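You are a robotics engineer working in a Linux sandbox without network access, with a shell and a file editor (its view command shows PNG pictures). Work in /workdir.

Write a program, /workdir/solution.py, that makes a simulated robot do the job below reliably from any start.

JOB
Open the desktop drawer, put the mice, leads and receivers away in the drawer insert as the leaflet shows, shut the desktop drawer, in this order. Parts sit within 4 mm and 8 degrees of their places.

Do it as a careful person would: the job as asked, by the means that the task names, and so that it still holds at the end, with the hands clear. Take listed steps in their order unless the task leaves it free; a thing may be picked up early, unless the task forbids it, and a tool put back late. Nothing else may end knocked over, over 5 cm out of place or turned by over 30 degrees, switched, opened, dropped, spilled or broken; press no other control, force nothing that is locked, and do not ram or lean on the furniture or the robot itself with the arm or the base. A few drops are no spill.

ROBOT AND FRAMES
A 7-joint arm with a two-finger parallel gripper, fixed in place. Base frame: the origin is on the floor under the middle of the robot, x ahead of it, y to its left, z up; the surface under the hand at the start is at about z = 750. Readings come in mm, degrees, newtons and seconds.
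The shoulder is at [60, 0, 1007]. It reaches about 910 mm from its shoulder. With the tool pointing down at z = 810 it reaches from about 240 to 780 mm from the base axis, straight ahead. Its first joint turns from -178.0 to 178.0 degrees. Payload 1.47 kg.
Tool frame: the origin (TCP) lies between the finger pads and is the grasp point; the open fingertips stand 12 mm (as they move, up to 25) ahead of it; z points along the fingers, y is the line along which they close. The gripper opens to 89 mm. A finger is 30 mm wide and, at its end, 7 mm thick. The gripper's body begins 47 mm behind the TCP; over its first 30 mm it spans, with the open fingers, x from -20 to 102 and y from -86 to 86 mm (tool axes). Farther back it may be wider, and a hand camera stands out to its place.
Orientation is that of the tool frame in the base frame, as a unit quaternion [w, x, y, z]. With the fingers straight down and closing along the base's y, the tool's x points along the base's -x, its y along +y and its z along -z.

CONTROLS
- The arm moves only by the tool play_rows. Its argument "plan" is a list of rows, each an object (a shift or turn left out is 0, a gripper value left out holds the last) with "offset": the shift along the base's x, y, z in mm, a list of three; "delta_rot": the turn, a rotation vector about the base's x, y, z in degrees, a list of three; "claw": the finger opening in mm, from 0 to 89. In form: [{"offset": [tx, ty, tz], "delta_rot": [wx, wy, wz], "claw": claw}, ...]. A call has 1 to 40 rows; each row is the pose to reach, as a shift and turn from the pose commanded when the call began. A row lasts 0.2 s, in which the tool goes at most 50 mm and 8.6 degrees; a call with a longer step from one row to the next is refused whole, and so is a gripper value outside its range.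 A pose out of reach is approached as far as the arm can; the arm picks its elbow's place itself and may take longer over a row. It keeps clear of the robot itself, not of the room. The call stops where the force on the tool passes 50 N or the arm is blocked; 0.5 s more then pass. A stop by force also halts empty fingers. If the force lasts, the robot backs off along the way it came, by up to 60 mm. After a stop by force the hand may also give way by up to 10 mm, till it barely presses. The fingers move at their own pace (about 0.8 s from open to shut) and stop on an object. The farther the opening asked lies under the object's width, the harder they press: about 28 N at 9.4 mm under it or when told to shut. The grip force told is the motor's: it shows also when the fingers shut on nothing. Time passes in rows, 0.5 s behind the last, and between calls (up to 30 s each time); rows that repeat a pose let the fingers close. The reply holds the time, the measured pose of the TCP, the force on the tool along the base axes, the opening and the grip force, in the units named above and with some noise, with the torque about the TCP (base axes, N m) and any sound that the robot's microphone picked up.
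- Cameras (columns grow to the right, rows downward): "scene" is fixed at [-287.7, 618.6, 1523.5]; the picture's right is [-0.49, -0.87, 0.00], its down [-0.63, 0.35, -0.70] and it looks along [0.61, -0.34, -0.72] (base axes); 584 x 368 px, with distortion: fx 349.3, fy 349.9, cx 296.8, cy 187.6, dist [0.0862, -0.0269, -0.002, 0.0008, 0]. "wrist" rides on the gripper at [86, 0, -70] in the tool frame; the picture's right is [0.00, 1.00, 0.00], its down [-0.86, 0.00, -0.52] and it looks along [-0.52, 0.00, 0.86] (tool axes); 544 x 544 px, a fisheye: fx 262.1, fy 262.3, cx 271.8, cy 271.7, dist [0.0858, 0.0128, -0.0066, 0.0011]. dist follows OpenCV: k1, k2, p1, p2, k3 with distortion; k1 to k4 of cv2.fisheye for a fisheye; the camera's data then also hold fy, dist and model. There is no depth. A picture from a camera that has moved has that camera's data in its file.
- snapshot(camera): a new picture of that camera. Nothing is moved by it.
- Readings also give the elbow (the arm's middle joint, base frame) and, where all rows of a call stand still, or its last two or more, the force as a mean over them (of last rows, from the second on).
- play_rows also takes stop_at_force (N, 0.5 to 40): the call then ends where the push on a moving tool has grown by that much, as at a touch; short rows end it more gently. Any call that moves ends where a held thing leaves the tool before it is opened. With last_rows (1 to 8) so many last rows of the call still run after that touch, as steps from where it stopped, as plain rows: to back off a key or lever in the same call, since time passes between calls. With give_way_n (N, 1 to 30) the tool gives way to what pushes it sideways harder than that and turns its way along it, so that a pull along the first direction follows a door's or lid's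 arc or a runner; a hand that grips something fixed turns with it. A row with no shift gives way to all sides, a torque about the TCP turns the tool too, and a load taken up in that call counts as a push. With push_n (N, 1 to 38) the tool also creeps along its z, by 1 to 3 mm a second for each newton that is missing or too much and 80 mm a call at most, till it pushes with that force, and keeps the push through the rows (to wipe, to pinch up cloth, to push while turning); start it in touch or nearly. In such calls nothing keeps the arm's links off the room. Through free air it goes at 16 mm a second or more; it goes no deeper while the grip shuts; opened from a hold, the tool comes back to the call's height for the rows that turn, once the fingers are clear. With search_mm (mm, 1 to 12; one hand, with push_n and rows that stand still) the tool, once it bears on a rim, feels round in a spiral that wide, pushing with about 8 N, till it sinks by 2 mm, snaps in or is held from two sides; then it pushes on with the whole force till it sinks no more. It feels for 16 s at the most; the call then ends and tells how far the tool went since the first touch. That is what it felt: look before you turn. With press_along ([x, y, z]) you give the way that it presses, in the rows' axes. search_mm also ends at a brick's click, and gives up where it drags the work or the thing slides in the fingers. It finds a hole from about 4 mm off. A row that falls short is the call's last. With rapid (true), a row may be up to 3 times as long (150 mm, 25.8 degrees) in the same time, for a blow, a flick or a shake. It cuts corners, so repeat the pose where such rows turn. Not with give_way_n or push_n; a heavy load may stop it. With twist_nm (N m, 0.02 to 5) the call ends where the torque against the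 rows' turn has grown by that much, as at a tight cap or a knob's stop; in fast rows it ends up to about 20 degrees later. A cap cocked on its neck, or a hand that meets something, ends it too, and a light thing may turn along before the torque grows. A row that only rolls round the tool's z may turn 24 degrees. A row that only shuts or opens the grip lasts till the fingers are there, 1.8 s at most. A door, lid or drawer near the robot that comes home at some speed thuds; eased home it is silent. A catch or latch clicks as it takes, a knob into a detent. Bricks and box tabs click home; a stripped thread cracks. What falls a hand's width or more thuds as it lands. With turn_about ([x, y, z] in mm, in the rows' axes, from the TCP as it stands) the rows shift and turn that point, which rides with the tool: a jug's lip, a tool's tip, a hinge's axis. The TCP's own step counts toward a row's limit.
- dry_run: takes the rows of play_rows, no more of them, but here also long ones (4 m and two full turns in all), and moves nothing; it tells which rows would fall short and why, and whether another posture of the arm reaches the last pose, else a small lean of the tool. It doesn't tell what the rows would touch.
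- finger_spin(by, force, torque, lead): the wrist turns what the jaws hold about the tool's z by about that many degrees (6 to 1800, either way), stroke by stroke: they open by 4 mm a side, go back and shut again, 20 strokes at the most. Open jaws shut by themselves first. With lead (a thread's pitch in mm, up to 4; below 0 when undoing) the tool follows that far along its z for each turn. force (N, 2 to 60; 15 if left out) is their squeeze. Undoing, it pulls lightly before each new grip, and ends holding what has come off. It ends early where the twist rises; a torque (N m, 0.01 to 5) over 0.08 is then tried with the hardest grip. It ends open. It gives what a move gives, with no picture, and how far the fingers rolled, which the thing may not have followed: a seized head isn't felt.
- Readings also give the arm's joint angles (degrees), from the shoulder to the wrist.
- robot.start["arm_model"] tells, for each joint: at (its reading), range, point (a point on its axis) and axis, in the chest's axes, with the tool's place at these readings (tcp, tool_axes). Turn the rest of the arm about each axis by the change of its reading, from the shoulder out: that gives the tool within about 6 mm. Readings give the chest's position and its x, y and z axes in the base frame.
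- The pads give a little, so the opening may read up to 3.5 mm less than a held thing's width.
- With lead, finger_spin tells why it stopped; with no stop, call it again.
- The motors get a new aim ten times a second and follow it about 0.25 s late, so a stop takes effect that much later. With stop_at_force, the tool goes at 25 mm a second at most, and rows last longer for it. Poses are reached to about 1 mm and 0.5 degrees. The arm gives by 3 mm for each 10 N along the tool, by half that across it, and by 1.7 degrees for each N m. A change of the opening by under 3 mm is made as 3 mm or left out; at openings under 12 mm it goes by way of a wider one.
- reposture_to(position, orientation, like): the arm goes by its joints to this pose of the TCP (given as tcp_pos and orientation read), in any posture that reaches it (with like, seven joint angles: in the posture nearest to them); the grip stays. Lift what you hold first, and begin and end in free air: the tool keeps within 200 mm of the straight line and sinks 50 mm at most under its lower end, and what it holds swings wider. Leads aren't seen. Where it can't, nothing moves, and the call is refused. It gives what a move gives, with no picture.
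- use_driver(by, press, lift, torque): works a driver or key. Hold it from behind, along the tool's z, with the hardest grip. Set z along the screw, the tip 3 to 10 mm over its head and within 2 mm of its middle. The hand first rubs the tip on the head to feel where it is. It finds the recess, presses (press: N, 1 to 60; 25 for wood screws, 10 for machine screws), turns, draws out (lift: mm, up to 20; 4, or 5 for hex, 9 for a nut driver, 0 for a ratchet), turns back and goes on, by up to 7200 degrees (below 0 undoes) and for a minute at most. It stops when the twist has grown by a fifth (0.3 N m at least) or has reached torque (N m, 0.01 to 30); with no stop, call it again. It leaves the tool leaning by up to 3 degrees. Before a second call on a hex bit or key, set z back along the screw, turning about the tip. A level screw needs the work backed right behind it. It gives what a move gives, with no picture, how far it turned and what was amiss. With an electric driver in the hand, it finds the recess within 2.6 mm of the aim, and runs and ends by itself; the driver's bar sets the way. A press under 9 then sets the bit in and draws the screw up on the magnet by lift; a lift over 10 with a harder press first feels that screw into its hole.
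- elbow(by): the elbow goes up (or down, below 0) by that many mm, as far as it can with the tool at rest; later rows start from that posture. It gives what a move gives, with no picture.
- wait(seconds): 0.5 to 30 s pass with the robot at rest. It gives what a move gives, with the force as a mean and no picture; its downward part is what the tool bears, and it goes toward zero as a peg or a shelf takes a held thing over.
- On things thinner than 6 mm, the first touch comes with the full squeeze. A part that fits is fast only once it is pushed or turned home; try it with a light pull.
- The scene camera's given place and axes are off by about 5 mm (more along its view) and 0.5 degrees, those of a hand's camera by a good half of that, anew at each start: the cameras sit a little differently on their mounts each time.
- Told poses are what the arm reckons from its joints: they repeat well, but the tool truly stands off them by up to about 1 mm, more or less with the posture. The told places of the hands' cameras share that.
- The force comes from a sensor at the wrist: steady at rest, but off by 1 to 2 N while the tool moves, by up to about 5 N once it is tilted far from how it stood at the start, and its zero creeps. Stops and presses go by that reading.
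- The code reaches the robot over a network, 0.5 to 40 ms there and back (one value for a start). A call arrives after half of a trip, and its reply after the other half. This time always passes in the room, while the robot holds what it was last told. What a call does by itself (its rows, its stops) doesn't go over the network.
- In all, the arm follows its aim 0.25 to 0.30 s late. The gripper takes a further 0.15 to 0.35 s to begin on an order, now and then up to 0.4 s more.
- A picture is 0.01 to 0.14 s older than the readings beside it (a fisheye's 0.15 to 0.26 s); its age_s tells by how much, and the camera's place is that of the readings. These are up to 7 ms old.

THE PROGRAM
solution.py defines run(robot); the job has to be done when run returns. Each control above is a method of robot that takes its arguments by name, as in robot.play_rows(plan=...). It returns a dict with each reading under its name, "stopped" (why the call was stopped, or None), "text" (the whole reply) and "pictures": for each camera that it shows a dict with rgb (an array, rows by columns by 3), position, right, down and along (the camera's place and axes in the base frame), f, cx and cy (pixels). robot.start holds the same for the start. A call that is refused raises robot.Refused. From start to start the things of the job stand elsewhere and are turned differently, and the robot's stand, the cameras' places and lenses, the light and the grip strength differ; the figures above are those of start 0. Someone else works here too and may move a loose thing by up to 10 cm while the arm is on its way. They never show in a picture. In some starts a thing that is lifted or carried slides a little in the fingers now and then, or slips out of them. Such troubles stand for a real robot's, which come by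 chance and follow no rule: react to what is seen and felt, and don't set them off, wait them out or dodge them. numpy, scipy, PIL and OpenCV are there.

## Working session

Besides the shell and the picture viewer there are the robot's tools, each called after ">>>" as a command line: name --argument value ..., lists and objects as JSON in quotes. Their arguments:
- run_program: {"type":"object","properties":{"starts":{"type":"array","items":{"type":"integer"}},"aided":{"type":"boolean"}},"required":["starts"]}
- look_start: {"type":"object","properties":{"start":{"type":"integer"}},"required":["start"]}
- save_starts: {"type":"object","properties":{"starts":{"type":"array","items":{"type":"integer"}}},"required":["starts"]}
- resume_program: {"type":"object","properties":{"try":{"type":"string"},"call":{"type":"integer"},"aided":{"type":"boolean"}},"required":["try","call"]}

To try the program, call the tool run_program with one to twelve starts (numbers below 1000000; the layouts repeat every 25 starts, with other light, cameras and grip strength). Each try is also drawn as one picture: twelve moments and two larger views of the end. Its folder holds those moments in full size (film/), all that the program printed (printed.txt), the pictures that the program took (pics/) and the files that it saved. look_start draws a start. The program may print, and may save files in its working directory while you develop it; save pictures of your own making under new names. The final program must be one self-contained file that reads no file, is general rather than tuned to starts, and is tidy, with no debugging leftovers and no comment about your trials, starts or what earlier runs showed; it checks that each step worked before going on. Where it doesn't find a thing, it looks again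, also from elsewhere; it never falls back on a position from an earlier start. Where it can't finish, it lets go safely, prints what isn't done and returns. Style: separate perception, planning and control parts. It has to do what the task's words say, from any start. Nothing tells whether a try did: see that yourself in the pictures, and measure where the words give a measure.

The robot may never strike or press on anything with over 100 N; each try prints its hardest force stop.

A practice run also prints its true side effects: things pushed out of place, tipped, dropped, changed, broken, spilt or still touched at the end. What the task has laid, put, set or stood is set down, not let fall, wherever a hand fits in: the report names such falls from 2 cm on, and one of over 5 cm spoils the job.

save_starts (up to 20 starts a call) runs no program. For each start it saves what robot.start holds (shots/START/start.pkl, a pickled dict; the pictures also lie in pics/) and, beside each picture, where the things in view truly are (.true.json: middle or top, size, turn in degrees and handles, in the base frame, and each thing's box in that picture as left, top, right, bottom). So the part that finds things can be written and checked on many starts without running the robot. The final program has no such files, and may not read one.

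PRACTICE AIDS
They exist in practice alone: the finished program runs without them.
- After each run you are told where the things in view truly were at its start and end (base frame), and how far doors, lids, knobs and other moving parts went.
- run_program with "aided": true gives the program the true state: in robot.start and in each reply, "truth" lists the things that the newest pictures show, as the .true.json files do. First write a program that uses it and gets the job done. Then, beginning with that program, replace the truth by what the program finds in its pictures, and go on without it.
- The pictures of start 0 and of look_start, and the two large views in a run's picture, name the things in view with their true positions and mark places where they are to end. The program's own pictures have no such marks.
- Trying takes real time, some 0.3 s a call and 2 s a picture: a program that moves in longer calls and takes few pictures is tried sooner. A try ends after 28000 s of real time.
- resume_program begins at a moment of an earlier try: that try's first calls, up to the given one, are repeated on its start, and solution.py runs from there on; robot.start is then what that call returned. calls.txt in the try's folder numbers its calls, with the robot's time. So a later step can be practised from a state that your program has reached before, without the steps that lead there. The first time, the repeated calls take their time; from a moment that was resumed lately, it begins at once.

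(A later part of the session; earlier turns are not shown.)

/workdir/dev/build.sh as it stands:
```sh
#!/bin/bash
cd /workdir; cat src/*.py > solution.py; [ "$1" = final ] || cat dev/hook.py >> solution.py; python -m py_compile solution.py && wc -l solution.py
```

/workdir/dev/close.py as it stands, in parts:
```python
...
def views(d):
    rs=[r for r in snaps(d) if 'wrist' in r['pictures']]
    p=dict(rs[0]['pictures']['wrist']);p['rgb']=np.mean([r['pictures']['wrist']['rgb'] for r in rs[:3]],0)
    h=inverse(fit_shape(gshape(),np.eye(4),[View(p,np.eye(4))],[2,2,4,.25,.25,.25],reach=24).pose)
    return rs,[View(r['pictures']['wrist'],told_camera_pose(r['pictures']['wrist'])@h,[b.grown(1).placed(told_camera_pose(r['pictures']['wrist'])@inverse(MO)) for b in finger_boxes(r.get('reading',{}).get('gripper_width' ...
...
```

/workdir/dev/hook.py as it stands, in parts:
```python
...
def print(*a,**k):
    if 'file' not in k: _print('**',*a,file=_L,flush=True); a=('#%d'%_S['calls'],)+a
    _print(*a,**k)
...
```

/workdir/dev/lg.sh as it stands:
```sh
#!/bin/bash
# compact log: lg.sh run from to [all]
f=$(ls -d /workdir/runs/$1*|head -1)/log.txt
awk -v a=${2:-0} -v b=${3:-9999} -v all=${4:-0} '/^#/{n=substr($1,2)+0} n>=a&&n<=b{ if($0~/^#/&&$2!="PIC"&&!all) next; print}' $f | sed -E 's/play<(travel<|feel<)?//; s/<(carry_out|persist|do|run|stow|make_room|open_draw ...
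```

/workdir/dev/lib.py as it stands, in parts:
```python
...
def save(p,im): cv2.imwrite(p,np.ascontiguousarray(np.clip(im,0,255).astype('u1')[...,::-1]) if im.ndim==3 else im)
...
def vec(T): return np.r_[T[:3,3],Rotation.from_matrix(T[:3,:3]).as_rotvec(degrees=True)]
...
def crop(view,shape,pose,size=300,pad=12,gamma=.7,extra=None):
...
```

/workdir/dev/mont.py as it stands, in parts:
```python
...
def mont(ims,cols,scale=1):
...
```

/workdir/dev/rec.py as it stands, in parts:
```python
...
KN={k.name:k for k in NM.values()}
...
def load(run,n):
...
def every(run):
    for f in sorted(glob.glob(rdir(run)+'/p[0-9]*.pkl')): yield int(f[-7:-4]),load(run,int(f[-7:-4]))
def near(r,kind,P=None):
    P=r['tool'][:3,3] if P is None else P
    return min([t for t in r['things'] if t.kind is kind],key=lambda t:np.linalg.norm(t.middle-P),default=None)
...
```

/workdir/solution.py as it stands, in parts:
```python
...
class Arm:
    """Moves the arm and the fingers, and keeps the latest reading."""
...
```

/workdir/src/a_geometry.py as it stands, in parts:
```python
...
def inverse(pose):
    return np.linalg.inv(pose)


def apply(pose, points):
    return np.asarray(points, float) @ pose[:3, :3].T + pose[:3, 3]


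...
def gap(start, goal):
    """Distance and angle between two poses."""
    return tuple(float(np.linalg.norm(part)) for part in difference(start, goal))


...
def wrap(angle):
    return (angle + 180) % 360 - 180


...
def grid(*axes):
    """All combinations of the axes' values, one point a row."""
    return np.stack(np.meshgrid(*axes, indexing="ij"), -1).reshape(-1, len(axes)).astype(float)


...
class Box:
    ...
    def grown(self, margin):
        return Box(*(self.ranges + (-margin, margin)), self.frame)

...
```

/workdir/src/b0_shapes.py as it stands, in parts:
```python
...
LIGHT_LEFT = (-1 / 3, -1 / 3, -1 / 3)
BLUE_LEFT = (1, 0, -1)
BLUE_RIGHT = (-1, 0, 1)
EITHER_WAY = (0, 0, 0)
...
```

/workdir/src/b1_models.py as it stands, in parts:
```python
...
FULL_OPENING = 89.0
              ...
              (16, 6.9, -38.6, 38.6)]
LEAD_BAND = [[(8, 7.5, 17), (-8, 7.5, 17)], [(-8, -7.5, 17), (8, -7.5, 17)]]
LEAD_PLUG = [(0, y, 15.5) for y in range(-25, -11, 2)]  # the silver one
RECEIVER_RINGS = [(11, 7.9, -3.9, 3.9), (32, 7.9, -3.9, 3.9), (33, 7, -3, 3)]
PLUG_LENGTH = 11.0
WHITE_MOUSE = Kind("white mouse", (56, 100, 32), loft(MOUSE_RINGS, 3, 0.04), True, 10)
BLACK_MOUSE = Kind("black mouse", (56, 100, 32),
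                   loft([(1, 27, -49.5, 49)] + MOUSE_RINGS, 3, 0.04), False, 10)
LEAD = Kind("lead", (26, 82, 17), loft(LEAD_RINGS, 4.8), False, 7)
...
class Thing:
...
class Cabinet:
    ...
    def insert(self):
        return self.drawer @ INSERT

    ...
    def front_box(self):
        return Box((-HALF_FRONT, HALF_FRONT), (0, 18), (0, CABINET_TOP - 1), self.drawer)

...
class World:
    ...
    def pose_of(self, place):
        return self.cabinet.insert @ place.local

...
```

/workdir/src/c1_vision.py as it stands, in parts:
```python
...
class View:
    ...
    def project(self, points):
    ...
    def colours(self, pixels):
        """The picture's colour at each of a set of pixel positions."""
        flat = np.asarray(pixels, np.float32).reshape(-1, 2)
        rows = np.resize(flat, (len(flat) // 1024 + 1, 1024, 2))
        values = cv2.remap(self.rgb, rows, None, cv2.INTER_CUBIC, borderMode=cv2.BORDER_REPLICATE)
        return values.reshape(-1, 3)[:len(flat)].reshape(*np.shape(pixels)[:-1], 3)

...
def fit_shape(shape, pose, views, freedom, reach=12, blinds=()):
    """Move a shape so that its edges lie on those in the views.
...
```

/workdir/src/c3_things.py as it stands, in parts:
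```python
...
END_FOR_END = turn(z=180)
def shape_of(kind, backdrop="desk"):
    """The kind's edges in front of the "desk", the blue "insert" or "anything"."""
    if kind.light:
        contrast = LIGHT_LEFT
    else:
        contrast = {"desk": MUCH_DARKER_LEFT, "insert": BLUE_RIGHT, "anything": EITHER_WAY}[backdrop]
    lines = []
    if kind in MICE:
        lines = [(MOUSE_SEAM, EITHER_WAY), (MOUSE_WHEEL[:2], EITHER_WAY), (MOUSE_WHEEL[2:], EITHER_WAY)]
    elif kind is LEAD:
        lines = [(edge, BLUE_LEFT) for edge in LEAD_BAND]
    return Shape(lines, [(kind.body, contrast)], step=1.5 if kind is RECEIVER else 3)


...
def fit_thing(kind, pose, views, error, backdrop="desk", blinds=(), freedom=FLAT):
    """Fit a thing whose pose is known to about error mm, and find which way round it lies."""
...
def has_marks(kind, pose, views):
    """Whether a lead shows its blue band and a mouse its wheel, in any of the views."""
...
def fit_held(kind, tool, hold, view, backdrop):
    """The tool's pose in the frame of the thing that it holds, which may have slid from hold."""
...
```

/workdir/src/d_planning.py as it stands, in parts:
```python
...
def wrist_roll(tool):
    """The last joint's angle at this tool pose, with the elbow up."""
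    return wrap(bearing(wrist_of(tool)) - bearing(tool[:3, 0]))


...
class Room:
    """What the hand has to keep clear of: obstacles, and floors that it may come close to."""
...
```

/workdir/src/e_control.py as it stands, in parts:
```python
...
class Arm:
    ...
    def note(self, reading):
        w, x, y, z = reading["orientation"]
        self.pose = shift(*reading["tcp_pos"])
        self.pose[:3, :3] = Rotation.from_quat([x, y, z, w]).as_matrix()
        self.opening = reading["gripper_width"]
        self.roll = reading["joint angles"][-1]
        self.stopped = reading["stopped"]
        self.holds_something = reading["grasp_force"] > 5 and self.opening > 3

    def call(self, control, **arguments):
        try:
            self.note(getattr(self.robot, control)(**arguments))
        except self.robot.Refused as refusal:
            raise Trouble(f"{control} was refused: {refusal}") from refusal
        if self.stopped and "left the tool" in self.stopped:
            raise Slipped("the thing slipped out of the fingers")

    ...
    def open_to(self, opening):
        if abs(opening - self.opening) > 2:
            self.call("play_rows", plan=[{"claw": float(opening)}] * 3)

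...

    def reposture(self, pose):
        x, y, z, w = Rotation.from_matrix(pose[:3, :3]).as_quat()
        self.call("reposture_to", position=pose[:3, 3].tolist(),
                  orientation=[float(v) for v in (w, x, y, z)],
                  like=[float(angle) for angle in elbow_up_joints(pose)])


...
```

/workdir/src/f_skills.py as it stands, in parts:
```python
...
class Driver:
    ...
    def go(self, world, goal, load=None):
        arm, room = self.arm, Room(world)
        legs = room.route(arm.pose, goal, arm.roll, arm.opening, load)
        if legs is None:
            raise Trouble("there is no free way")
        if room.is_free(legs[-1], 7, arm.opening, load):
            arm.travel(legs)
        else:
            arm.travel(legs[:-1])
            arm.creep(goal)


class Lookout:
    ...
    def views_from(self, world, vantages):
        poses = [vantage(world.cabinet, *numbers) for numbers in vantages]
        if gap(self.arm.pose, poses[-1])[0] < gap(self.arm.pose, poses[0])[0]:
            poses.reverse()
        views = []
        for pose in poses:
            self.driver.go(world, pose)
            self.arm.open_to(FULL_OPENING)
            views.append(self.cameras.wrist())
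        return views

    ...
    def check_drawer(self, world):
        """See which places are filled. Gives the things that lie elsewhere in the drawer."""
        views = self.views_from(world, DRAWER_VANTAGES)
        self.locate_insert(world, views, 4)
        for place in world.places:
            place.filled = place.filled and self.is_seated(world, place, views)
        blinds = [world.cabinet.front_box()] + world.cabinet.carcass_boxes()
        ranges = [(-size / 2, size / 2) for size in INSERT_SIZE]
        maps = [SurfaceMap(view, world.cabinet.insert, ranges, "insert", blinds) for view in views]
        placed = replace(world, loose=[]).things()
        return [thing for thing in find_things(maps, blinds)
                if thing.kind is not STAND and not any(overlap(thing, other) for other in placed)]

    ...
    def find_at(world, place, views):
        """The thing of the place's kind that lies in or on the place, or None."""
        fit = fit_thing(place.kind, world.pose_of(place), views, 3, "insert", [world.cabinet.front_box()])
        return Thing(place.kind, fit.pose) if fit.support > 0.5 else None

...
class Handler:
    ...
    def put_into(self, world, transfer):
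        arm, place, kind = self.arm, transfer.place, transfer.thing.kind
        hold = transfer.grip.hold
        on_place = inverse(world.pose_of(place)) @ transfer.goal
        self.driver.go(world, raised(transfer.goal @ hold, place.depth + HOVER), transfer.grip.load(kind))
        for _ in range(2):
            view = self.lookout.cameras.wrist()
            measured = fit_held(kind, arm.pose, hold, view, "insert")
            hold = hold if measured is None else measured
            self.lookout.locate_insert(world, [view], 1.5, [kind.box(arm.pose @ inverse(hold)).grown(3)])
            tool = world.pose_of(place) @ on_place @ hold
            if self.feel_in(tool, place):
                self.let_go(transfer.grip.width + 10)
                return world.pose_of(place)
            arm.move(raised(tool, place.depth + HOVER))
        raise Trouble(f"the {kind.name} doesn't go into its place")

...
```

View /workdir/v/a.png

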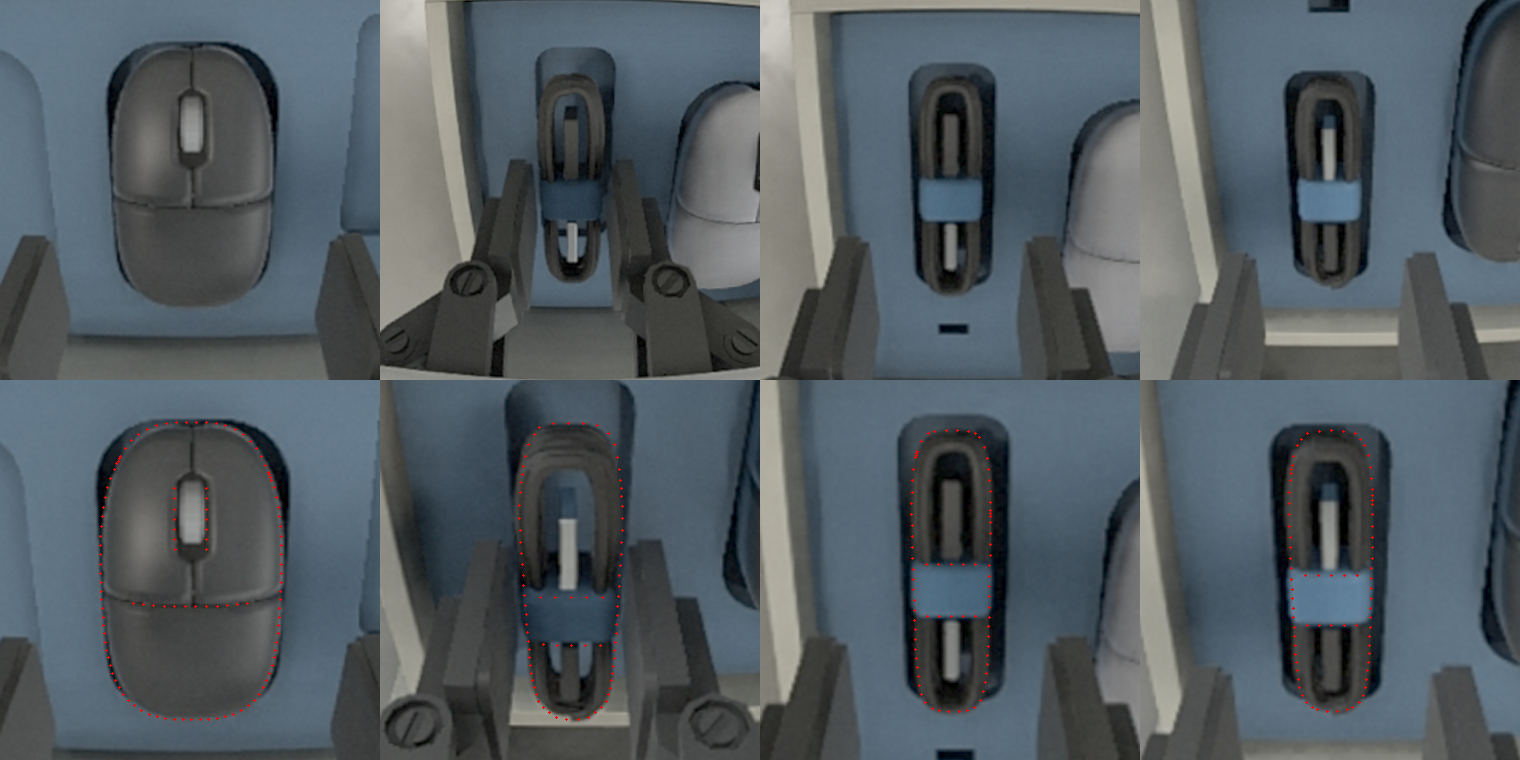

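```bash
cd /workdir; python - <<'EOF'
import sys; sys.path.insert(0,'dev')
from rec import *
import re
s=pickle.load(open('shots/0/start.pkl','rb'));print([j['range'] for j in s['arm_model']['joints']] if 'joints' in s['arm_model'] else s['arm_model'])
L=open('runs/011_start0/log.txt').read().split('\n');j=None;out=[]
for l in L:
    m=re.search(r' j \[(.*?)\]',l)
    if m: j=list(map(int,m.group(1).split()))
    m=re.search(r'PIC (\d+)',l)
    if m and j:
        r=load('011',int(m.group(1)));out.append((j[2],round(wrap(j[6]-wrist_roll(r['tool'])))))
print(out)
r=load('011',25);t=near(r,BLACK_MOUSE);v=r['view']
for p in [(0,-25,28),(20,-10,25),(26,0,20),(40,0,9),(24,46,5)]: print(p,v.colours(v.project(apply(t.pose,[p]))))
# rectified top views of lead and black mouse at true pose
ims=[]
for n,k,z,h in ((31,LEAD,15.5,45),(39,LEAD,15.5,45),(29,LEAD,15.5,45),(25,BLACK_MOUSE,29,55),(22,WHITE_MOUSE,29,55)):
    r=load('011',n);t=near(r,k);v=r['view']
    G=grid(np.arange(55,-55,-.2),np.arange(-30,30,.2),[z])[:,[1,0,2]]
    im=(255*(v.colours(v.project(apply(t.pose,G))).clip(0,255)/255)**.6).reshape(550,300,3).astype('u1').copy()
    for y in range(25,550,50): im[y,:12]=255,0,0
    for x in range(0,300,50): im[:12,x]=255,0,0
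    ims.append(im);print(apply(inverse(t.pose),v.eye))
save('v/a.png',mont(ims,5))
EOF
```

```text
{'at': [82.59, -37.55, -53.51, 108.23, -29.49, 95.53, -147.5], 'range': [[-175.0, 175.0], [-116.0, 118.0], [-175.0, 175.0], [-3.0, 181.0], [-175.0, 175.0], [-95.0, 178.0], [-175.0, 175.0]], 'point': [[60.0, 0.0, 0.0], [60.0, 0.0, 0.0], [37.0, -177.1, 232.3], [82.0, -158.0, 251.3], [384.6, -10.5, 351.4], [384.6, -10.5, 351.4], [448.7, 30.3, 254.4]], 'axis': [[0.0, 0.0, 1.0], [-0.9917, 0.1289, 0.0], [-0.0786, -0.6044, 0.7928], [-0.5076, 0.7087, 0.49], [0.8395, 0.5348, 0.0963], [-0.5373, 0.8434, 0.0], [-0.0002, -0.0001, -1.0]], 'slides': [False, False, False, False, False, False, False], 'tcp': [448.6, 30.3, 104.6], 'tool_axes': [[-1.0, 0.0001, 0.0002], [0.0001, 1.0, -0.0001], [-0.0002, -0.0001, -1.0]]}
[(1, 0), (35, 7), (9, -4), (-13, -4), (7, 2), (-5, -2), (-10, -4), (11, -4), (40, 8), (16, 5), (10, -3), (31, -12), (68, 14), (103, 23), (123, 17), (134, -22), (125, -28), (120, -26), (80, -20), (128, -27), (123, -25), (123, -25), (130, -27), (126, -26), (122, -8), (138, -21), (135, -19), (124, 13), (145, -16), (141, -15), (127, 16), (104, 21), (89, 20), (138, 18), (146, 0), (128, 13), (127, -25), (124, -24), (122, 4), (144, 14), (152, 0), (136, 20), (91, 23), (54, 27), (102, 30), (99, 39), (98, 31), (128, 27), (130, -3), (135, -17), (116, 18), (100, 29), (93, 26), (133, 22), (143, -1), (144, -13), (129, 16), (106, 17), (87, 18), (140, 18), (150, 0), (146, -11)]
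(0, -25, 28) [[31.   33.19 30.91]]
(20, -10, 25) [[49.49 51.03 51.46]]
(26, 0, 20) [[40.76 43.13 46.08]]
(40, 0, 9) [[33.85 48.03 59.95]]
(24, 46, 5) [[49.44 64.87 77.69]]
[  3.72  67.47 172.5 ]
[ -1.87 -88.51 154.94]
[  1.03  69.59 171.31]
[  1.55  66.92 171.2 ]
[  2.6   66.39 171.39]
```

View /workdir/v/a.png

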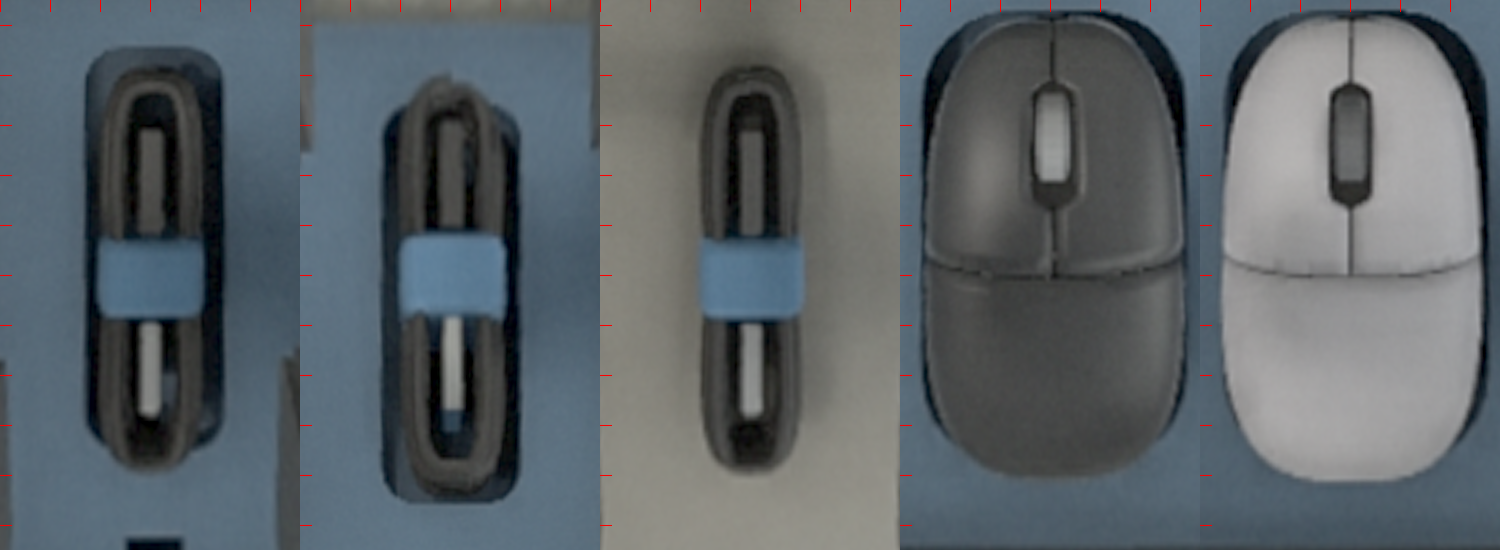

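```bash
cd /workdir; python - <<'EOF'
def sub(p,a,b):
    s=open(p).read(); assert a in s,(p,a); open(p,'w').write(s.replace(a,b,1))
sub('src/b0_shapes.py','BLUE_RIGHT = (-1, 0, 1)','GREY_LEFT = (-1, 0, 0.6)  # with blue or black on the right')
sub('src/c3_things.py','"insert": BLUE_RIGHT','"insert": GREY_LEFT')
sub('src/b1_models.py','''LEAD_BAND = [[(8, 7.5, 17), (-8, 7.5, 17)], [(-8, -7.5, 17), (8, -7.5, 17)]]
LEAD_PLUG = [(0, y, 15.5) for y in range(-25, -11, 2)]  # the silver one
''','''LEAD_BAND = [(8, 7.5, 17), (-8, 7.5, 17)]
LEAD_PLUG_SIDES = [[(2.3, -27, 14), (2.3, -10, 14)], [(-2.3, -10, 14), (-2.3, -27, 14)]]
LEAD_PLUG = [(0, y, 15.5) for y in range(-25, -11, 2)]  # the silver one
''')
sub('src/c3_things.py','''        lines = [(edge, BLUE_LEFT) for edge in LEAD_BAND]
''','''        half = [(LEAD_BAND, BLUE_LEFT)] + [(side, LIGHT_LEFT) for side in LEAD_PLUG_SIDES]
        lines = half + [(apply(END_FOR_END, corners), marking) for corners, marking in half]
''')
sub('src/e_control.py','''        self.roll = reading["joint angles"][-1]
''','''        self.elbow_swing, self.roll = reading["joint angles"][2], reading["joint angles"][6]
''')
sub('src/e_control.py','''    def reposture(self, pose):''','''    def keep_elbow_up(self):
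        if abs(self.elbow_swing) > 25:
            self.call("elbow", by=200)

    def reposture(self, pose):''')
sub('src/f_skills.py','''        arm, room = self.arm, Room(world)
''','''        arm, room = self.arm, Room(world)
        if load is None:
            arm.keep_elbow_up()
''')
sub('src/f_skills.py','''            self.arm.open_to(FULL_OPENING)
            views.append''','''            if abs(self.arm.elbow_swing) > 90:
                self.arm.reposture(pose)
            self.arm.open_to(FULL_OPENING)
            views.append''')
sub('src/f_skills.py','place.filled = place.filled and self.is_seated','place.filled = self.is_seated')
sub('src/f_skills.py','''        return Thing(place.kind, fit.pose) if fit.support > 0.5 else None''','''        return Thing(place.kind, fit.pose) if fit.support > 0.5 and has_marks(place.kind, fit.pose, views) else None''')
sub('src/f_skills.py','hold)).grown(3)])','hold)).grown(1)])')
EOF
cat > dev/t10.py <<'EOF'
# seated / held fits on recorded runs
from rec import *
for run in sys.argv[1:]:
  for n,r in every(run):
    who=r['who'];v=r['view']
    if who.startswith('wrist<put_into'):
        k=KN[r['extra']['kind']];t=near(r,k);hold=r['extra']['hold']
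        h=fit_held(k,r['tool'],hold,v,'insert')
        f=fit_shape(shape_of(k,'insert'),t.pose,[v],[1,1,1,1,1,1])
        print(run,n,'held',k.name,'%.2f'%f.support,None if h is None else vec(inverse(t.pose)@r['tool']@inverse(h)).round(1))
    elif who.startswith('wrist<carry_out') or 'check_drawer' in who:
        W=r['world'];out=[]
        for i,p in enumerate(W.places):
            if 'check_drawer' not in who and i!=r['extra']['place']: continue
            f=fit_thing(p.kind,W.pose_of(p),[v],3,'insert',[W.cabinet.front_box()]);t=near(r,p.kind,W.pose_of(p)[:3,3])
            there=t is not None and gap(t.pose,W.pose_of(p))[0]<8
            out.append('%s%s %.2f%s %s'%(p.kind.name[0],'+' if there else '-',f.support,'m' if has_marks(p.kind,f.pose,[v]) else '',vec(inverse(t.pose)@f.pose)[[0,1,5]].round(1) if there and 'check_drawer' not in who else ''))
        print(run,n,' '.join(out))
EOF
python dev/t10.py 011; dev/build.sh
```

```text
011 15 w- 0.25  w- 0.23  b- 0.27  b- 0.25  l- 0.19  l- 0.21  r- 0.25m  r- 0.08m 
011 16 w- 0.40  w- 0.44  b- 0.22m  b- 0.20m  l- 0.22  l- 0.19  r- 0.07m  r- 0.20m 
011 18 held white mouse 0.91 [ 0.3 -0.7 -1.3 -2.2 -0.2  0.2]
011 19 w+ 0.94m [ 0.2 -0.2  0.1]
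011 21 held white mouse 0.90 [ 0.4 -0.4 -0.7 -0.3 -0.4  0.6]
011 22 w+ 0.93m [ 0.  -0.1  0. ]
011 24 held black mouse 0.74 [-0.2 -0.2 -1.1 -0.3  0.1  0.2]
011 25 b+ 0.82m [ 0.7 -0.   0.2]
011 27 held black mouse 0.79 [ 0.2 -0.5 -0.1 -2.3 -0.1 -0.2]
011 28 b+ 0.78m [-0.   0.5 -0.2]
011 30 held lead 0.57 [ 0.7  1.  -0.1  0.3  0.5  0.1]
011 31 l+ 0.70m [ 0.1 -0.4 -0.5]
011 32 w+ 0.94m  w+ 0.94m  b+ 0.64m  b+ 0.59m  l+ 0.73m  l- 0.18  r- 0.21m  r- 0.26m 
011 33 w+ 0.86m  w+ 0.92m  b+ 0.79m  b+ 0.87m  l+ 0.68m  l- 0.21  r- 0.30m  r- 0.10m 
011 38 held lead 0.40 None
011 39 l+ 0.69m [ 0.4 -0.8  0.6]
011 40 w+ 0.86m  w+ 0.93m  b+ 0.80m  b+ 0.86m  l+ 0.68m  l+ 0.73m  r- 0.20m  r- 0.09m 
011 41 w+ 0.94m  w+ 0.94m  b+ 0.65m  b+ 0.58m  l+ 0.74m  l+ 0.69m  r- 0.12m  r- 0.24m 
011 46 w+ 0.94m  w+ 0.94m  b+ 0.67m  b+ 0.58m  l+ 0.73m  l+ 0.69m  r- 0.06m  r- 0.08m 
011 47 w+ 0.83m  w+ 0.94m  b+ 0.80m  b+ 0.88m  l+ 0.68m  l+ 0.72m  r- 0.20m  r- 0.16m 
011 52 w+ 0.94m  w+ 0.94m  b+ 0.67m  b+ 0.58m  l+ 0.72m  l+ 0.70m  r- 0.06m  r- 0.24m 
011 53 w+ 0.84m  w+ 0.93m  b+ 0.80m  b+ 0.89m  l+ 0.68m  l+ 0.74m  r- 0.28m  r- 0.11m 
011 58 w+ 0.94m  w+ 0.94m  b+ 0.66m  b+ 0.58m  l+ 0.71m  l+ 0.71m  r- 0.06m  r- 0.08m 
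011 59 w+ 0.84m  w+ 0.94m  b+ 0.81m  b+ 0.88m  l+ 0.69m  l+ 0.69m  r- 0.32m  r- 0.11m 
1756 solution.py
```

>>> run_program --starts '[0,22,7,19]' --aided true

```text
start 0: the program ran to its end; ended at 548 s after 241 calls; force stops 0; side effects: none; picture: runs/012_start0/film.png
truly, at the start (base frame, mm): desktop drawer middle [532.0, 490.0, 780.0], slid to 0.0 (shut 0.0, open 165.0); white travel mouse middle [81.0, 520.0, 766.0], turned 22.0 degrees; white travel mouse middle [355.0, 370.0, 766.0], turned -63.0 degrees; black travel mouse middle [445.0, 56.0, 766.0], turned 71.0 degrees; black travel mouse middle [740.0, -31.0, 766.0], turned -115.0 degrees; tied lead middle [285.0, 272.0, 758.0], turned 62.0 degrees; white receiver middle [109.0, 405.0, 775.0], turned -37.0 degrees; tied lead middle [505.0, 330.0, 758.0], turned -158.0 degrees; white receiver middle [144.0, 378.0, 775.0], turned -37.0 degrees
truly, at the end (base frame, mm): desktop drawer middle [532.0, 490.0, 780.0], slid to -0.0 (shut 0.0, open 165.0); leaflet middle [575.0, 533.0, 971.0], turned -45.0 degrees; receiver stand middle [127.0, 392.0, 760.0], turned -37.0 degrees
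truly, parts that move: desktop drawer slides from 0 (shut) to 165 (open) mm: 0 at the start, 0 to 165 on the way, -0 at the end
#94 Looking again, as the thing slipped out of the fingers.
#126 Looking again, as the black mouse is no longer where it was.
#241 Done.
calls 241 pics 51 cpu 84 wall 556

start 22: the program ran to its end; ended at 274 s after 97 calls; force stops 0; side effects: none; picture: runs/012_start22/film.png
truly, at the start (base frame, mm): desktop drawer middle [673.0, 20.0, 780.0], slid to 0.0 (shut 0.0, open 165.0); white travel mouse middle [312.0, 84.0, 766.0], turned -76.0 degrees; white travel mouse middle [639.0, 454.0, 766.0], turned -123.0 degrees; black travel mouse middle [510.0, -20.0, 766.0], turned 32.0 degrees; black travel mouse middle [347.0, -348.0, 766.0], turned -24.0 degrees; tied lead middle [500.0, 113.0, 758.0], turned 100.0 degrees; white receiver middle [383.0, 330.0, 775.0], turned -110.0 degrees; tied lead middle [334.0, -34.0, 758.0], turned 94.0 degrees; white receiver middle [367.0, 289.0, 775.0], turned -110.0 degrees; leaflet middle [736.0, 33.0, 971.0], turned -90.0 degrees; receiver stand middle [375.0, 310.0, 760.0], turned -110.0 degrees
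truly, at the end (base frame, mm): desktop drawer middle [673.0, 20.0, 780.0], slid to 0.0 (shut 0.0, open 165.0); white travel mouse middle [312.0, 84.0, 766.0], turned -76.0 degrees; white travel mouse middle [639.0, 454.0, 766.0], turned -123.0 degrees; black travel mouse middle [510.0, -20.0, 766.0], turned 32.0 degrees; black travel mouse middle [347.0, -348.0, 766.0], turned -24.0 degrees; tied lead middle [382.0, 181.0, 758.0], turned -90.0 degrees; white receiver middle [383.0, 330.0, 775.0], turned -110.0 degrees; tied lead middle [334.0, -34.0, 758.0], turned 94.0 degrees; white receiver middle [367.0, 289.0, 775.0], turned -110.0 degrees; leaflet middle [736.0, 33.0, 971.0], turned -90.0 degrees; receiver stand middle [375.0, 310.0, 760.0], turned -110.0 degrees
truly, parts that move: desktop drawer slides from 0 (shut) to 165 (open) mm: 0 at the start, 0 to 0 on the way, 0 at the end
#27 Looking again, as the black mouse is no longer where it was.
#40 Looking again, as the black mouse is no longer where it was.
#54 Looking again, as the black mouse is no longer where it was.
#68 Looking again, as the black mouse is no longer where it was.
#81 Looking again, as the black mouse is no longer where it was.
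#95 Giving up, as the black mouse is no longer where it was.
calls 97 pics 27 cpu 85 wall 278

start 7: the program ran to its end; ended at 291 s after 107 calls; force stops 0; side effects: none; picture: runs/012_start7/film.png
truly, at the start (base frame, mm): desktop drawer middle [603.0, 419.0, 780.0], slid to 0.0 (shut 0.0, open 165.0); white travel mouse middle [341.0, 393.0, 766.0], turned 83.0 degrees; white travel mouse middle [277.0, 635.0, 766.0], turned -65.0 degrees; black travel mouse middle [703.0, -76.0, 766.0], turned -28.0 degrees; black travel mouse middle [549.0, 154.0, 766.0], turned 63.0 degrees; tied lead middle [506.0, 32.0, 758.0], turned -82.0 degrees; white receiver middle [239.0, 259.0, 775.0], turned -38.0 degrees; tied lead middle [525.0, 342.0, 758.0], turned -138.0 degrees; white receiver middle [274.0, 232.0, 775.0], turned -38.0 degrees
truly, at the end (base frame, mm): desktop drawer middle [603.0, 419.0, 780.0], slid to 0.0 (shut 0.0, open 165.0); white travel mouse middle [230.0, 387.0, 766.0], turned -45.0 degrees; white travel mouse middle [277.0, 635.0, 766.0], turned -65.0 degrees; black travel mouse middle [703.0, -76.0, 766.0], turned -28.0 degrees; black travel mouse middle [549.0, 154.0, 766.0], turned 63.0 degrees; tied lead middle [506.0, 32.0, 758.0], turned -82.0 degrees; white receiver middle [239.0, 259.0, 775.0], turned -38.0 degrees; tied lead middle [397.0, 217.0, 758.0], turned -45.0 degrees; white receiver middle [274.0, 232.0, 775.0], turned -38.0 degrees; leaflet middle [628.0, 474.0, 971.0], turned -46.0 degrees; receiver stand middle [257.0, 245.0, 760.0], turned -38.0 degrees
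truly, parts that move: desktop drawer slides from 0 (shut) to 165 (open) mm: 0 at the start, 0 to 0 on the way, 0 at the end
#40 Looking again, as the black mouse is no longer where it was.
#53 Looking again, as the black mouse is no longer where it was.
#66 Looking again, as the black mouse is no longer where it was.
#79 Looking again, as the black mouse is no longer where it was.
#92 Looking again, as the black mouse is no longer where it was.
#105 Giving up, as the black mouse is no longer where it was.
calls 107 pics 28 cpu 81 wall 299

start 19: the program ran to its end; ended at 291 s after 104 calls; force stops 0; side effects: none; picture: runs/012_start19/film.png
truly, at the start (base frame, mm): desktop drawer middle [638.0, 454.0, 780.0], slid to 0.0 (shut 0.0, open 165.0); white travel mouse middle [182.0, 561.0, 766.0], turned 153.0 degrees; white travel mouse middle [178.0, 405.0, 766.0], turned 33.0 degrees; black travel mouse middle [541.0, 270.0, 766.0], turned 120.0 degrees; black travel mouse middle [604.0, 122.0, 766.0], turned -5.0 degrees; tied lead middle [458.0, 352.0, 758.0], turned 75.0 degrees; white receiver middle [314.0, 464.0, 775.0], turned -67.0 degrees; tied lead middle [758.0, -63.0, 758.0], turned -138.0 degrees; white receiver middle [331.0, 423.0, 775.0], turned -67.0 degrees
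truly, at the end (base frame, mm): desktop drawer middle [638.0, 454.0, 780.0], slid to 0.0 (shut 0.0, open 165.0); white travel mouse middle [182.0, 561.0, 766.0], turned 153.0 degrees; white travel mouse middle [178.0, 405.0, 766.0], turned 33.0 degrees; black travel mouse middle [492.0, 166.0, 766.0], turned -47.0 degrees; black travel mouse middle [604.0, 122.0, 766.0], turned -5.0 degrees; tied lead middle [363.0, 321.0, 758.0], turned -45.0 degrees; white receiver middle [314.0, 464.0, 775.0], turned -67.0 degrees; tied lead middle [758.0, -63.0, 758.0], turned -138.0 degrees; white receiver middle [331.0, 423.0, 775.0], turned -67.0 degrees; leaflet middle [680.0, 505.0, 971.0], turned -45.0 degrees; receiver stand middle [322.0, 443.0, 760.0], turned -67.0 degrees
truly, parts that move: desktop drawer slides from 0 (shut) to 165 (open) mm: 0 at the start, 0 to 0 on the way, 0 at the end
#16 Looking again, as the fingers have missed the lead.
#40 Looking again, as the black mouse is no longer where it was.
#63 Looking again, as the black mouse is no longer where it was.
#76 Looking again, as the black mouse is no longer where it was.
#89 Looking again, as the black mouse is no longer where it was.
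#102 Giving up, as the black mouse is no longer where it was.
calls 104 pics 28 cpu 87 wall 299
```

```bash
cd /workdir; dev/lg.sh 012_start0 190 241 1 | grep -v -E "open_to|views_from" | sed -E 's/ g [0-9.]+//; s/ j \[[^]]*\]//' | head -60; grep -h "fit black" runs/012_start{22,7,19}/log.txt | cut -c1-100| sort | awk 'NR%3==0'; python - <<'EOF'
import sys; sys.path.insert(0,'dev')
from rec import *
ims=[];im2=[]
for run in ('012_start22','012_start7','012_start19','012_start0'):
  for n,r in every(run):
    if r['who'].startswith('wrist<look_at') and r['extra']['kind']=='black mouse':
        t=near(r,BLACK_MOUSE);last=r
  ims.append(crop(last['view'],shape_of(BLACK_MOUSE,'desk'),t.pose,380,25,.6))
save('v/a.png',mont(ims,4))
EOF
```

```text
#190 t441 shut_on<take 3 [143. 377.2 803.4] w 16.1 F [-0.5, -0.3, 0.1] 
#191 t442 creep<take 3 [144.1 377.1 818.8] w 16.1 F [-0.7, -0.6, 0.1] 
#192 t447 go<put_into 18 [267.1 504.8 833.9] w 16.1 F [-0.5, -0.2, 0.1] 
#193 PIC 44 put_into
 fit_held receiver change [0.3 0.1 -0.5 2.4 0.4 -0.1] prior err [0.2 -1.6 0.4 0. 0. -0.1] post err [-0.3 -0.9 -0.1 0. 0. -0.1]
 fit_insert 0.95 seen 0.04 change [-0.4 -0.8 0. 0. 0. 0.1]
#194 t448 move<feel_in<put_into 5 [265.8 501.7 828.6] w 16.1 F [-0.6, -0.3, -0.2] 
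#195 t451 feel_in<put_into 15 [265. 501.1 820. ] w 16.1 F [-0.6, -0.7, 0.0] TOUCH 9
#196 t452 move<feel_in<put_into 5 [265.6 502.4 824.8] w 16.1 F [-0.5, -0.3, 0.0] 
#197 t454 move<feel_in<put_into 5 [265.4 502. 824.4] w 16.1 F [-0.5, -0.2, -0.1] 
#198 t455 feel_in<put_into 12 [265.7 502.6 820.9] w 16.1 F [-0.6, -0.5, 0.5] TOUCH 5
#199 t457 move<feel_in<put_into 5 [265.3 502. 824.2] w 16.1 F [-0.5, -0.5, 0.2] 
#200 t458 move<feel_in<put_into 5 [264.9 501. 824.3] w 16.1 F [-0.5, -0.2, 0.1] 
#201 t461 feel_in<put_into 12 [264.6 501.5 810.4] w 16.1 F [-0.4, -0.1, 0.4] TOUCH 12
#203 t464 move<let_go<put_into 6 [264.9 501.1 865.4] w 26.0 F [-0.2, -0.4, 0.2] 
#204 PIC 45 wrist
 fit receiver 0.69 seen 1.00 change [0.2 -0.1 -0.7] err [0.6 -0.4 0.5 0. 0. -0.7]
== TRANSFER receiver [-238.9 -301.3 -171.8] -> [198. -119.4 180. ] place az-90 lean0 cost 3.7
#206 t470 go<reach_for 18 [108.2 403.9 857.8] w 29.9 F [-0.6, -0.2, 0.2] 
#207 PIC 46 look_at<reach_for
 fit receiver stand 0.69 seen 1.00 change [0.9 -0.7 0.5] err [-0.1 0.3 0. 0. 0. -0.2]
 fit receiver 0.93 seen 1.00 change [0. 0. -0.2] err [0.3 -1.2 0.5 0. 0. -0.4]
#208 t472 move<reach_for 5 [109.6 404.7 858.1] w 29.9 F [-0.6, -0.2, 0.3] 
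#209 t475 creep<take 12 [109.9 403. 803.2] w 29.9 F [-0.5, -0.2, 0.3] 
#210 t476 shut_on<take 3 [109.9 402.7 802.8] w 16.1 F [-0.7, -0.3, 0.4] 
#211 t478 creep<take 4 [109.2 404.5 818.4] w 16.1 F [-0.5, -0.1, 0.0] 
#212 t484 go<put_into 25 [546.1 223.6 834.6] w 16.1 F [-1.0, 0.2, 0.0] 
#213 PIC 47 put_into
 fit_held receiver change [-0.1 0.1 0. 0.4 -0.2 0.1] prior err [0.4 -1.6 -0.9 0. 0. 0.1] post err [0.5 -1.7 -0.9 0. 0. 0.2]
 fit_insert 0.94 seen 0.06 change [-0.4 0.1 0. 0. 0. 0. ]
#214 t485 move<feel_in<put_into 5 [545.5 223.7 828.5] w 16.1 F [-0.5, -0.1, 0.1] 
#215 t487 feel_in<put_into 15 [545.4 223.6 819.3] w 16.1 F [-0.8, -0.2, 0.6] TOUCH 8
#216 t489 move<feel_in<put_into 5 [546. 224.5 824.2] w 16.1 F [-0.8, -0.2, -0.1] 
#217 t490 move<feel_in<put_into 5 [545.9 224.4 824. ] w 16.1 F [-0.7, -0.1, -0.2] 
#218 t492 feel_in<put_into 12 [545.5 224. 819.7] w 16.1 F [-0.6, -0.4, 0.1] TOUCH 6
#219 t494 move<feel_in<put_into 5 [547. 224.5 824.1] w 16.1 F [-0.6, -0.2, -0.1] 
#220 t495 move<feel_in<put_into 5 [545.1 224. 823.9] w 16.1 F [-0.6, -0.3, 0.0] 
#221 t498 feel_in<put_into 12 [544.9 223.3 809.3] w 16.1 F [-0.1, -0.5, 0.4] TOUCH 12
#223 t502 move<let_go<put_into 6 [544.6 223.1 864.4] w 26.0 F [-0.6, -0.2, 0.1] 
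#224 PIC 48 wrist
 fit receiver 0.76 seen 1.00 change [-0.4 -0.4 -0.6] err [-0.3 -0.5 0.5 0. 0. -0.5]
 fit_insert 0.00 seen 0.00 change [-0. 0. 0. 0. 0. 0.]
 fit white mouse 0.87 seen 1.00 change [0.4 0.6 0.3] err [0.3 -0.4 0. 0. 0. 0.3]
 fit white mouse 0.93 seen 1.00 change [-1.4 -0.3 -0. ] err [0.5 0.2 0. 0. 0. -0. ]
 fit black mouse 0.70 seen 1.00 change [-0.5 0.4 0.1] err [0.5 0.9 0. 0. 0. 0.1]
 fit black mouse 0.71 seen 1.00 change [-0.3 -0.5 0.2] err [-0.1 0. 0. 0. 0. 0.2]
 fit lead 0.65 seen 1.00 change [-2.1 -1.4 0.6] err [-0.7 0.2 -2. 0. 0. 0.6]
 fit lead 0.64 seen 1.00 change [0.4 1.1 -0.5] err [0.4 0. 0. 0. 0. -0.5]
 fit receiver 0.70 seen 1.00 change [0.7 0.1 3. ] err [0.7 -0.2 0.5 0. 0. 3. ]
 fit receiver 0.87 seen 1.00 change [-0.9 0.3 -2.1] err [-0.8 0.2 0.5 0. 0. -2. ]
 find_things ['white mouse[348. 484.]', 'white mouse[404. 427.]', 'lead[590. 271.]', 'lead[315. 542.]', 'black mouse[525. 304.]']
#231 t517 keep_elbow_up<go<move_drawer<shut_drawer 0 [313.4 440.7 940.3] w 30.4 F [-0.8, -0.1, 0.0] 
#232 t522 go<move_drawer<shut_drawer 24 [333.1 291.6 873. ] w 30.4 F [-0.8, -0.1, 0.1] 
#233 t526 creep<move_drawer<shut_drawer 13 [347.7 305.8 816.1] w 30.4 F [-0.6, 0.0, 0.1] 
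#234 t527 shut_on<move_drawer<shut_drawer 3 [348. 306.1 816.2] w 9.7 F [0.2, 1.3, 0.3] 
#235 t534 move_drawer<shut_drawer 32 [458.2 416.1 816. ] w 9.7 F [-3.0, -1.2, 0.1] 
#236 t537 move_drawer<shut_drawer 14 [464.8 422.6 816.1] w 9.7 F [-1.3, -1.1, -0.1] TOUCH 10
#238 t540 move<move_drawer<shut_drawer 6 [450.1 408.5 873.1] w 30.4 F [-0.7, -0.1, -0.1] 
** Done.
    fit black mouse 0.44 seen 1.00 change [-0.5 -0.7 -1. ] err [-0.7  0.5 -0.   0.   0.  -1.1]
    fit black mouse 0.46 seen 1.00 change [ 0.2 -1.9  0.5] err [-0.1 -2.1 -0.   0.   0.  -1.3]
    fit black mouse 0.47 seen 1.00 change [ 0.3 -2.1  1. ] err [-0.5 -2.4 -0.   0.   0.  -1.4]
    fit black mouse 0.49 seen 1.00 change [ 0.2 -1.2 -0.4] err [ 0.2 -2.   0.   0.   0.   1. ]
    fit black mouse 0.51 seen 1.00 change [-0.4  0.2 -1.4] err [-0.  -0.6  0.   0.   0.  -0.2]
    fit black mouse 0.55 seen 1.00 change [0.2 2.2 2.1] err [-1.8  2.4  0.   0.   0.   1.8]
    fit black mouse 0.58 seen 1.00 change [-0.1 -0.5  0. ] err [ 1.3 -0.4  0.   0.   0.  -0. ]
```

View /workdir/v/a.png

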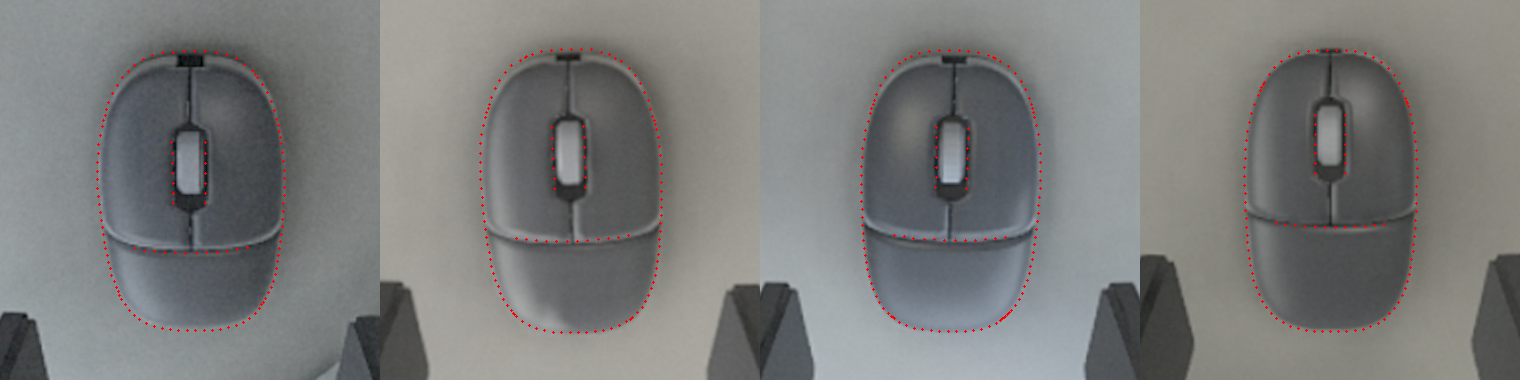

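```bash
cd /workdir; cat src/*.py > solution.py; cat >> solution.py <<'EOF'

def run(robot):
    np.set_printoptions(suppress=True,precision=1)
    A=Arm(robot); c=A.pose[:3,3].copy(); X=A.pose[:3,0]*(1,1,0); Y=A.pose[:3,1]*(1,1,0); Z=np.array([0,0,1.]);B=np.array([X,Y,Z])
    def go(d,n=3,hold=1,**k):
        nonlocal c
        w=np.array(d,float)@B
        A.call('play_rows',plan=[{'offset':(w*min(1,(i+1)/n)).tolist()} for i in range(n+hold)],**k); c=c+w
        print(d,'f' if k else '',B@(A.pose[:3,3]-c),end=' | ')
    go((0,0,0));go((0,0,0));go((0,0,50),5);go((0,0,0));go((0,0,-50),10,0,stop_at_force=8);go((0,0,0));go((0,0,0));print()
    for d in [(0,0,4),(0,0,-4),(0,0,4),(0,0,-4)]: go(d)
    print()
    for d in [(.5,0,0)]*4+[(-.5,0,0)]*6+[(0,.5,0)]*4+[(0,-.5,0)]*6: go(d,1)
    print()
    for d in [(0,0,-6),(0,0,6),(10,0,0),(-10,0,0),(0,10,0),(0,-10,0)]: go(d)
    print(); go((0,0,50),5);go((0,0,-50),5);go((0,0,50),5);go((0,0,-50),10,3,stop_at_force=8)
EOF
```

```text
(no output)
```

>>> resume_program --try "012_start0" --call 192

```text
start 0: the program ran to its end; ended at 498 s after 41 calls; force stops 0; side effects: wd receiver is still touched; picture: runs/013_start0/film.png
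truly, at the start (base frame, mm): desktop drawer middle [532.0, 490.0, 780.0], slid to 0.0 (shut 0.0, open 165.0); white travel mouse middle [81.0, 520.0, 766.0], turned 22.0 degrees; white travel mouse middle [355.0, 370.0, 766.0], turned -63.0 degrees; black travel mouse middle [445.0, 56.0, 766.0], turned 71.0 degrees; black travel mouse middle [740.0, -31.0, 766.0], turned -115.0 degrees; tied lead middle [285.0, 272.0, 758.0], turned 62.0 degrees; white receiver middle [109.0, 405.0, 775.0], turned -37.0 degrees; tied lead middle [505.0, 330.0, 758.0], turned -158.0 degrees; white receiver middle [144.0, 378.0, 775.0], turned -37.0 degrees
truly, at the end (base frame, mm): desktop drawer middle [415.0, 373.0, 780.0], slid to 165.0 (shut 0.0, open 165.0); white travel mouse middle [405.0, 424.0, 784.0], turned -45.0 degrees; white travel mouse middle [348.0, 483.0, 784.0], turned -45.0 degrees; black travel mouse middle [466.0, 365.0, 784.0], turned -45.0 degrees; black travel mouse middle [525.0, 304.0, 784.0], turned -45.0 degrees; white receiver middle [110.0, 405.0, 775.0], turned -36.0 degrees; tied lead middle [309.0, 548.0, 781.0], turned -45.0 degrees; white receiver middle [267.0, 506.0, 806.0], turned -45.0 degrees; receiver stand middle [127.0, 391.0, 760.0], turned -36.0 degrees; drawer insert middle [440.0, 398.0, 769.0], turned -45.0 degrees; leaflet middle [575.0, 533.0, 971.0], turned -45.0 degrees
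truly, parts that move: desktop drawer slides from 0 (shut) to 165 (open) mm: 0 at the start, 0 to 165 on the way, 165 at the end
(0, 0, 0)  [ 0.1 -0.1  0.4] | (0, 0, 0)  [0.  0.  0.3] | (0, 0, 50)  [ 0.1 -0.   0. ] | (0, 0, 0)  [0.2 0.2 0.2] | (0, 0, -50) f [-0.1 -0.1  0.5] | (0, 0, 0)  [ 0.1 -0.1  1. ] | (0, 0, 0)  [ 0.1 -0.1  1. ] | 
(0, 0, 4)  [-0.1  0.   0.5] | (0, 0, -4)  [-0.1 -0.2 -0.4] | (0, 0, 4)  [-0.4 -0.2  0.6] | (0, 0, -4)  [-0.1 -0.3 -0.4] | 
(0.5, 0, 0)  [-0.6 -0.4 -0.1] | (0.5, 0, 0)  [-0.   0.6  0.1] | (0.5, 0, 0)  [-0.5  0.6  0.2] | (0.5, 0, 0)  [-0.  -0.  -0.2] | (-0.5, 0, 0)  [ 0.5 -0.  -0.1] | (-0.5, 0, 0)  [0.3 0.4 0.1] | (-0.5, 0, 0)  [0.8 0.4 0.1] | (-0.5, 0, 0)  [0.4 0.9 0.1] | (-0.5, 0, 0)  [-0.7  0.1  0. ] | (-0.5, 0, 0)  [-0.1  0.1  0. ] | (0, 0.5, 0)  [0.2 0.3 0. ] | (0, 0.5, 0)  [ 0.2 -0.2  0.1] | (0, 0.5, 0)  [-0.4  0.8  0. ] | (0, 0.5, 0)  [-0.3  0.2 -0.1] | (0, -0.5, 0)  [-0.4  0.8  0. ] | (0, -0.5, 0)  [-0.6  0.2 -0.2] | (0, -0.5, 0)  [-0.7  0.8 -0.2] | (0, -0.5, 0)  [ 0.1 -0.1 -0.1] | (0, -0.5, 0)  [0.1 0.4 0. ] | (0, -0.5, 0)  [-0.3 -0.3 -0.2] | 
(0, 0, -6)  [-0.3  0.2 -0.1] | (0, 0, 6)  [-0.3 -0.3  0.4] | (10, 0, 0)  [-0.2 -0.4  0.2] | (-10, 0, 0)  [-0.1  0.1 -0.2] | (0, 10, 0)  [-0.5 -0.   0.1] | (0, -10, 0)  [-0.3  0.2  0. ] | 
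(0, 0, 50)  [-0.1  0.   0.5] | (0, 0, -50)  [-0.4  0.  -0.4] | (0, 0, 50)  [-0.3  0.   0.6] | (0, 0, -50) f [-0.2  0.5 -0.1] |
```

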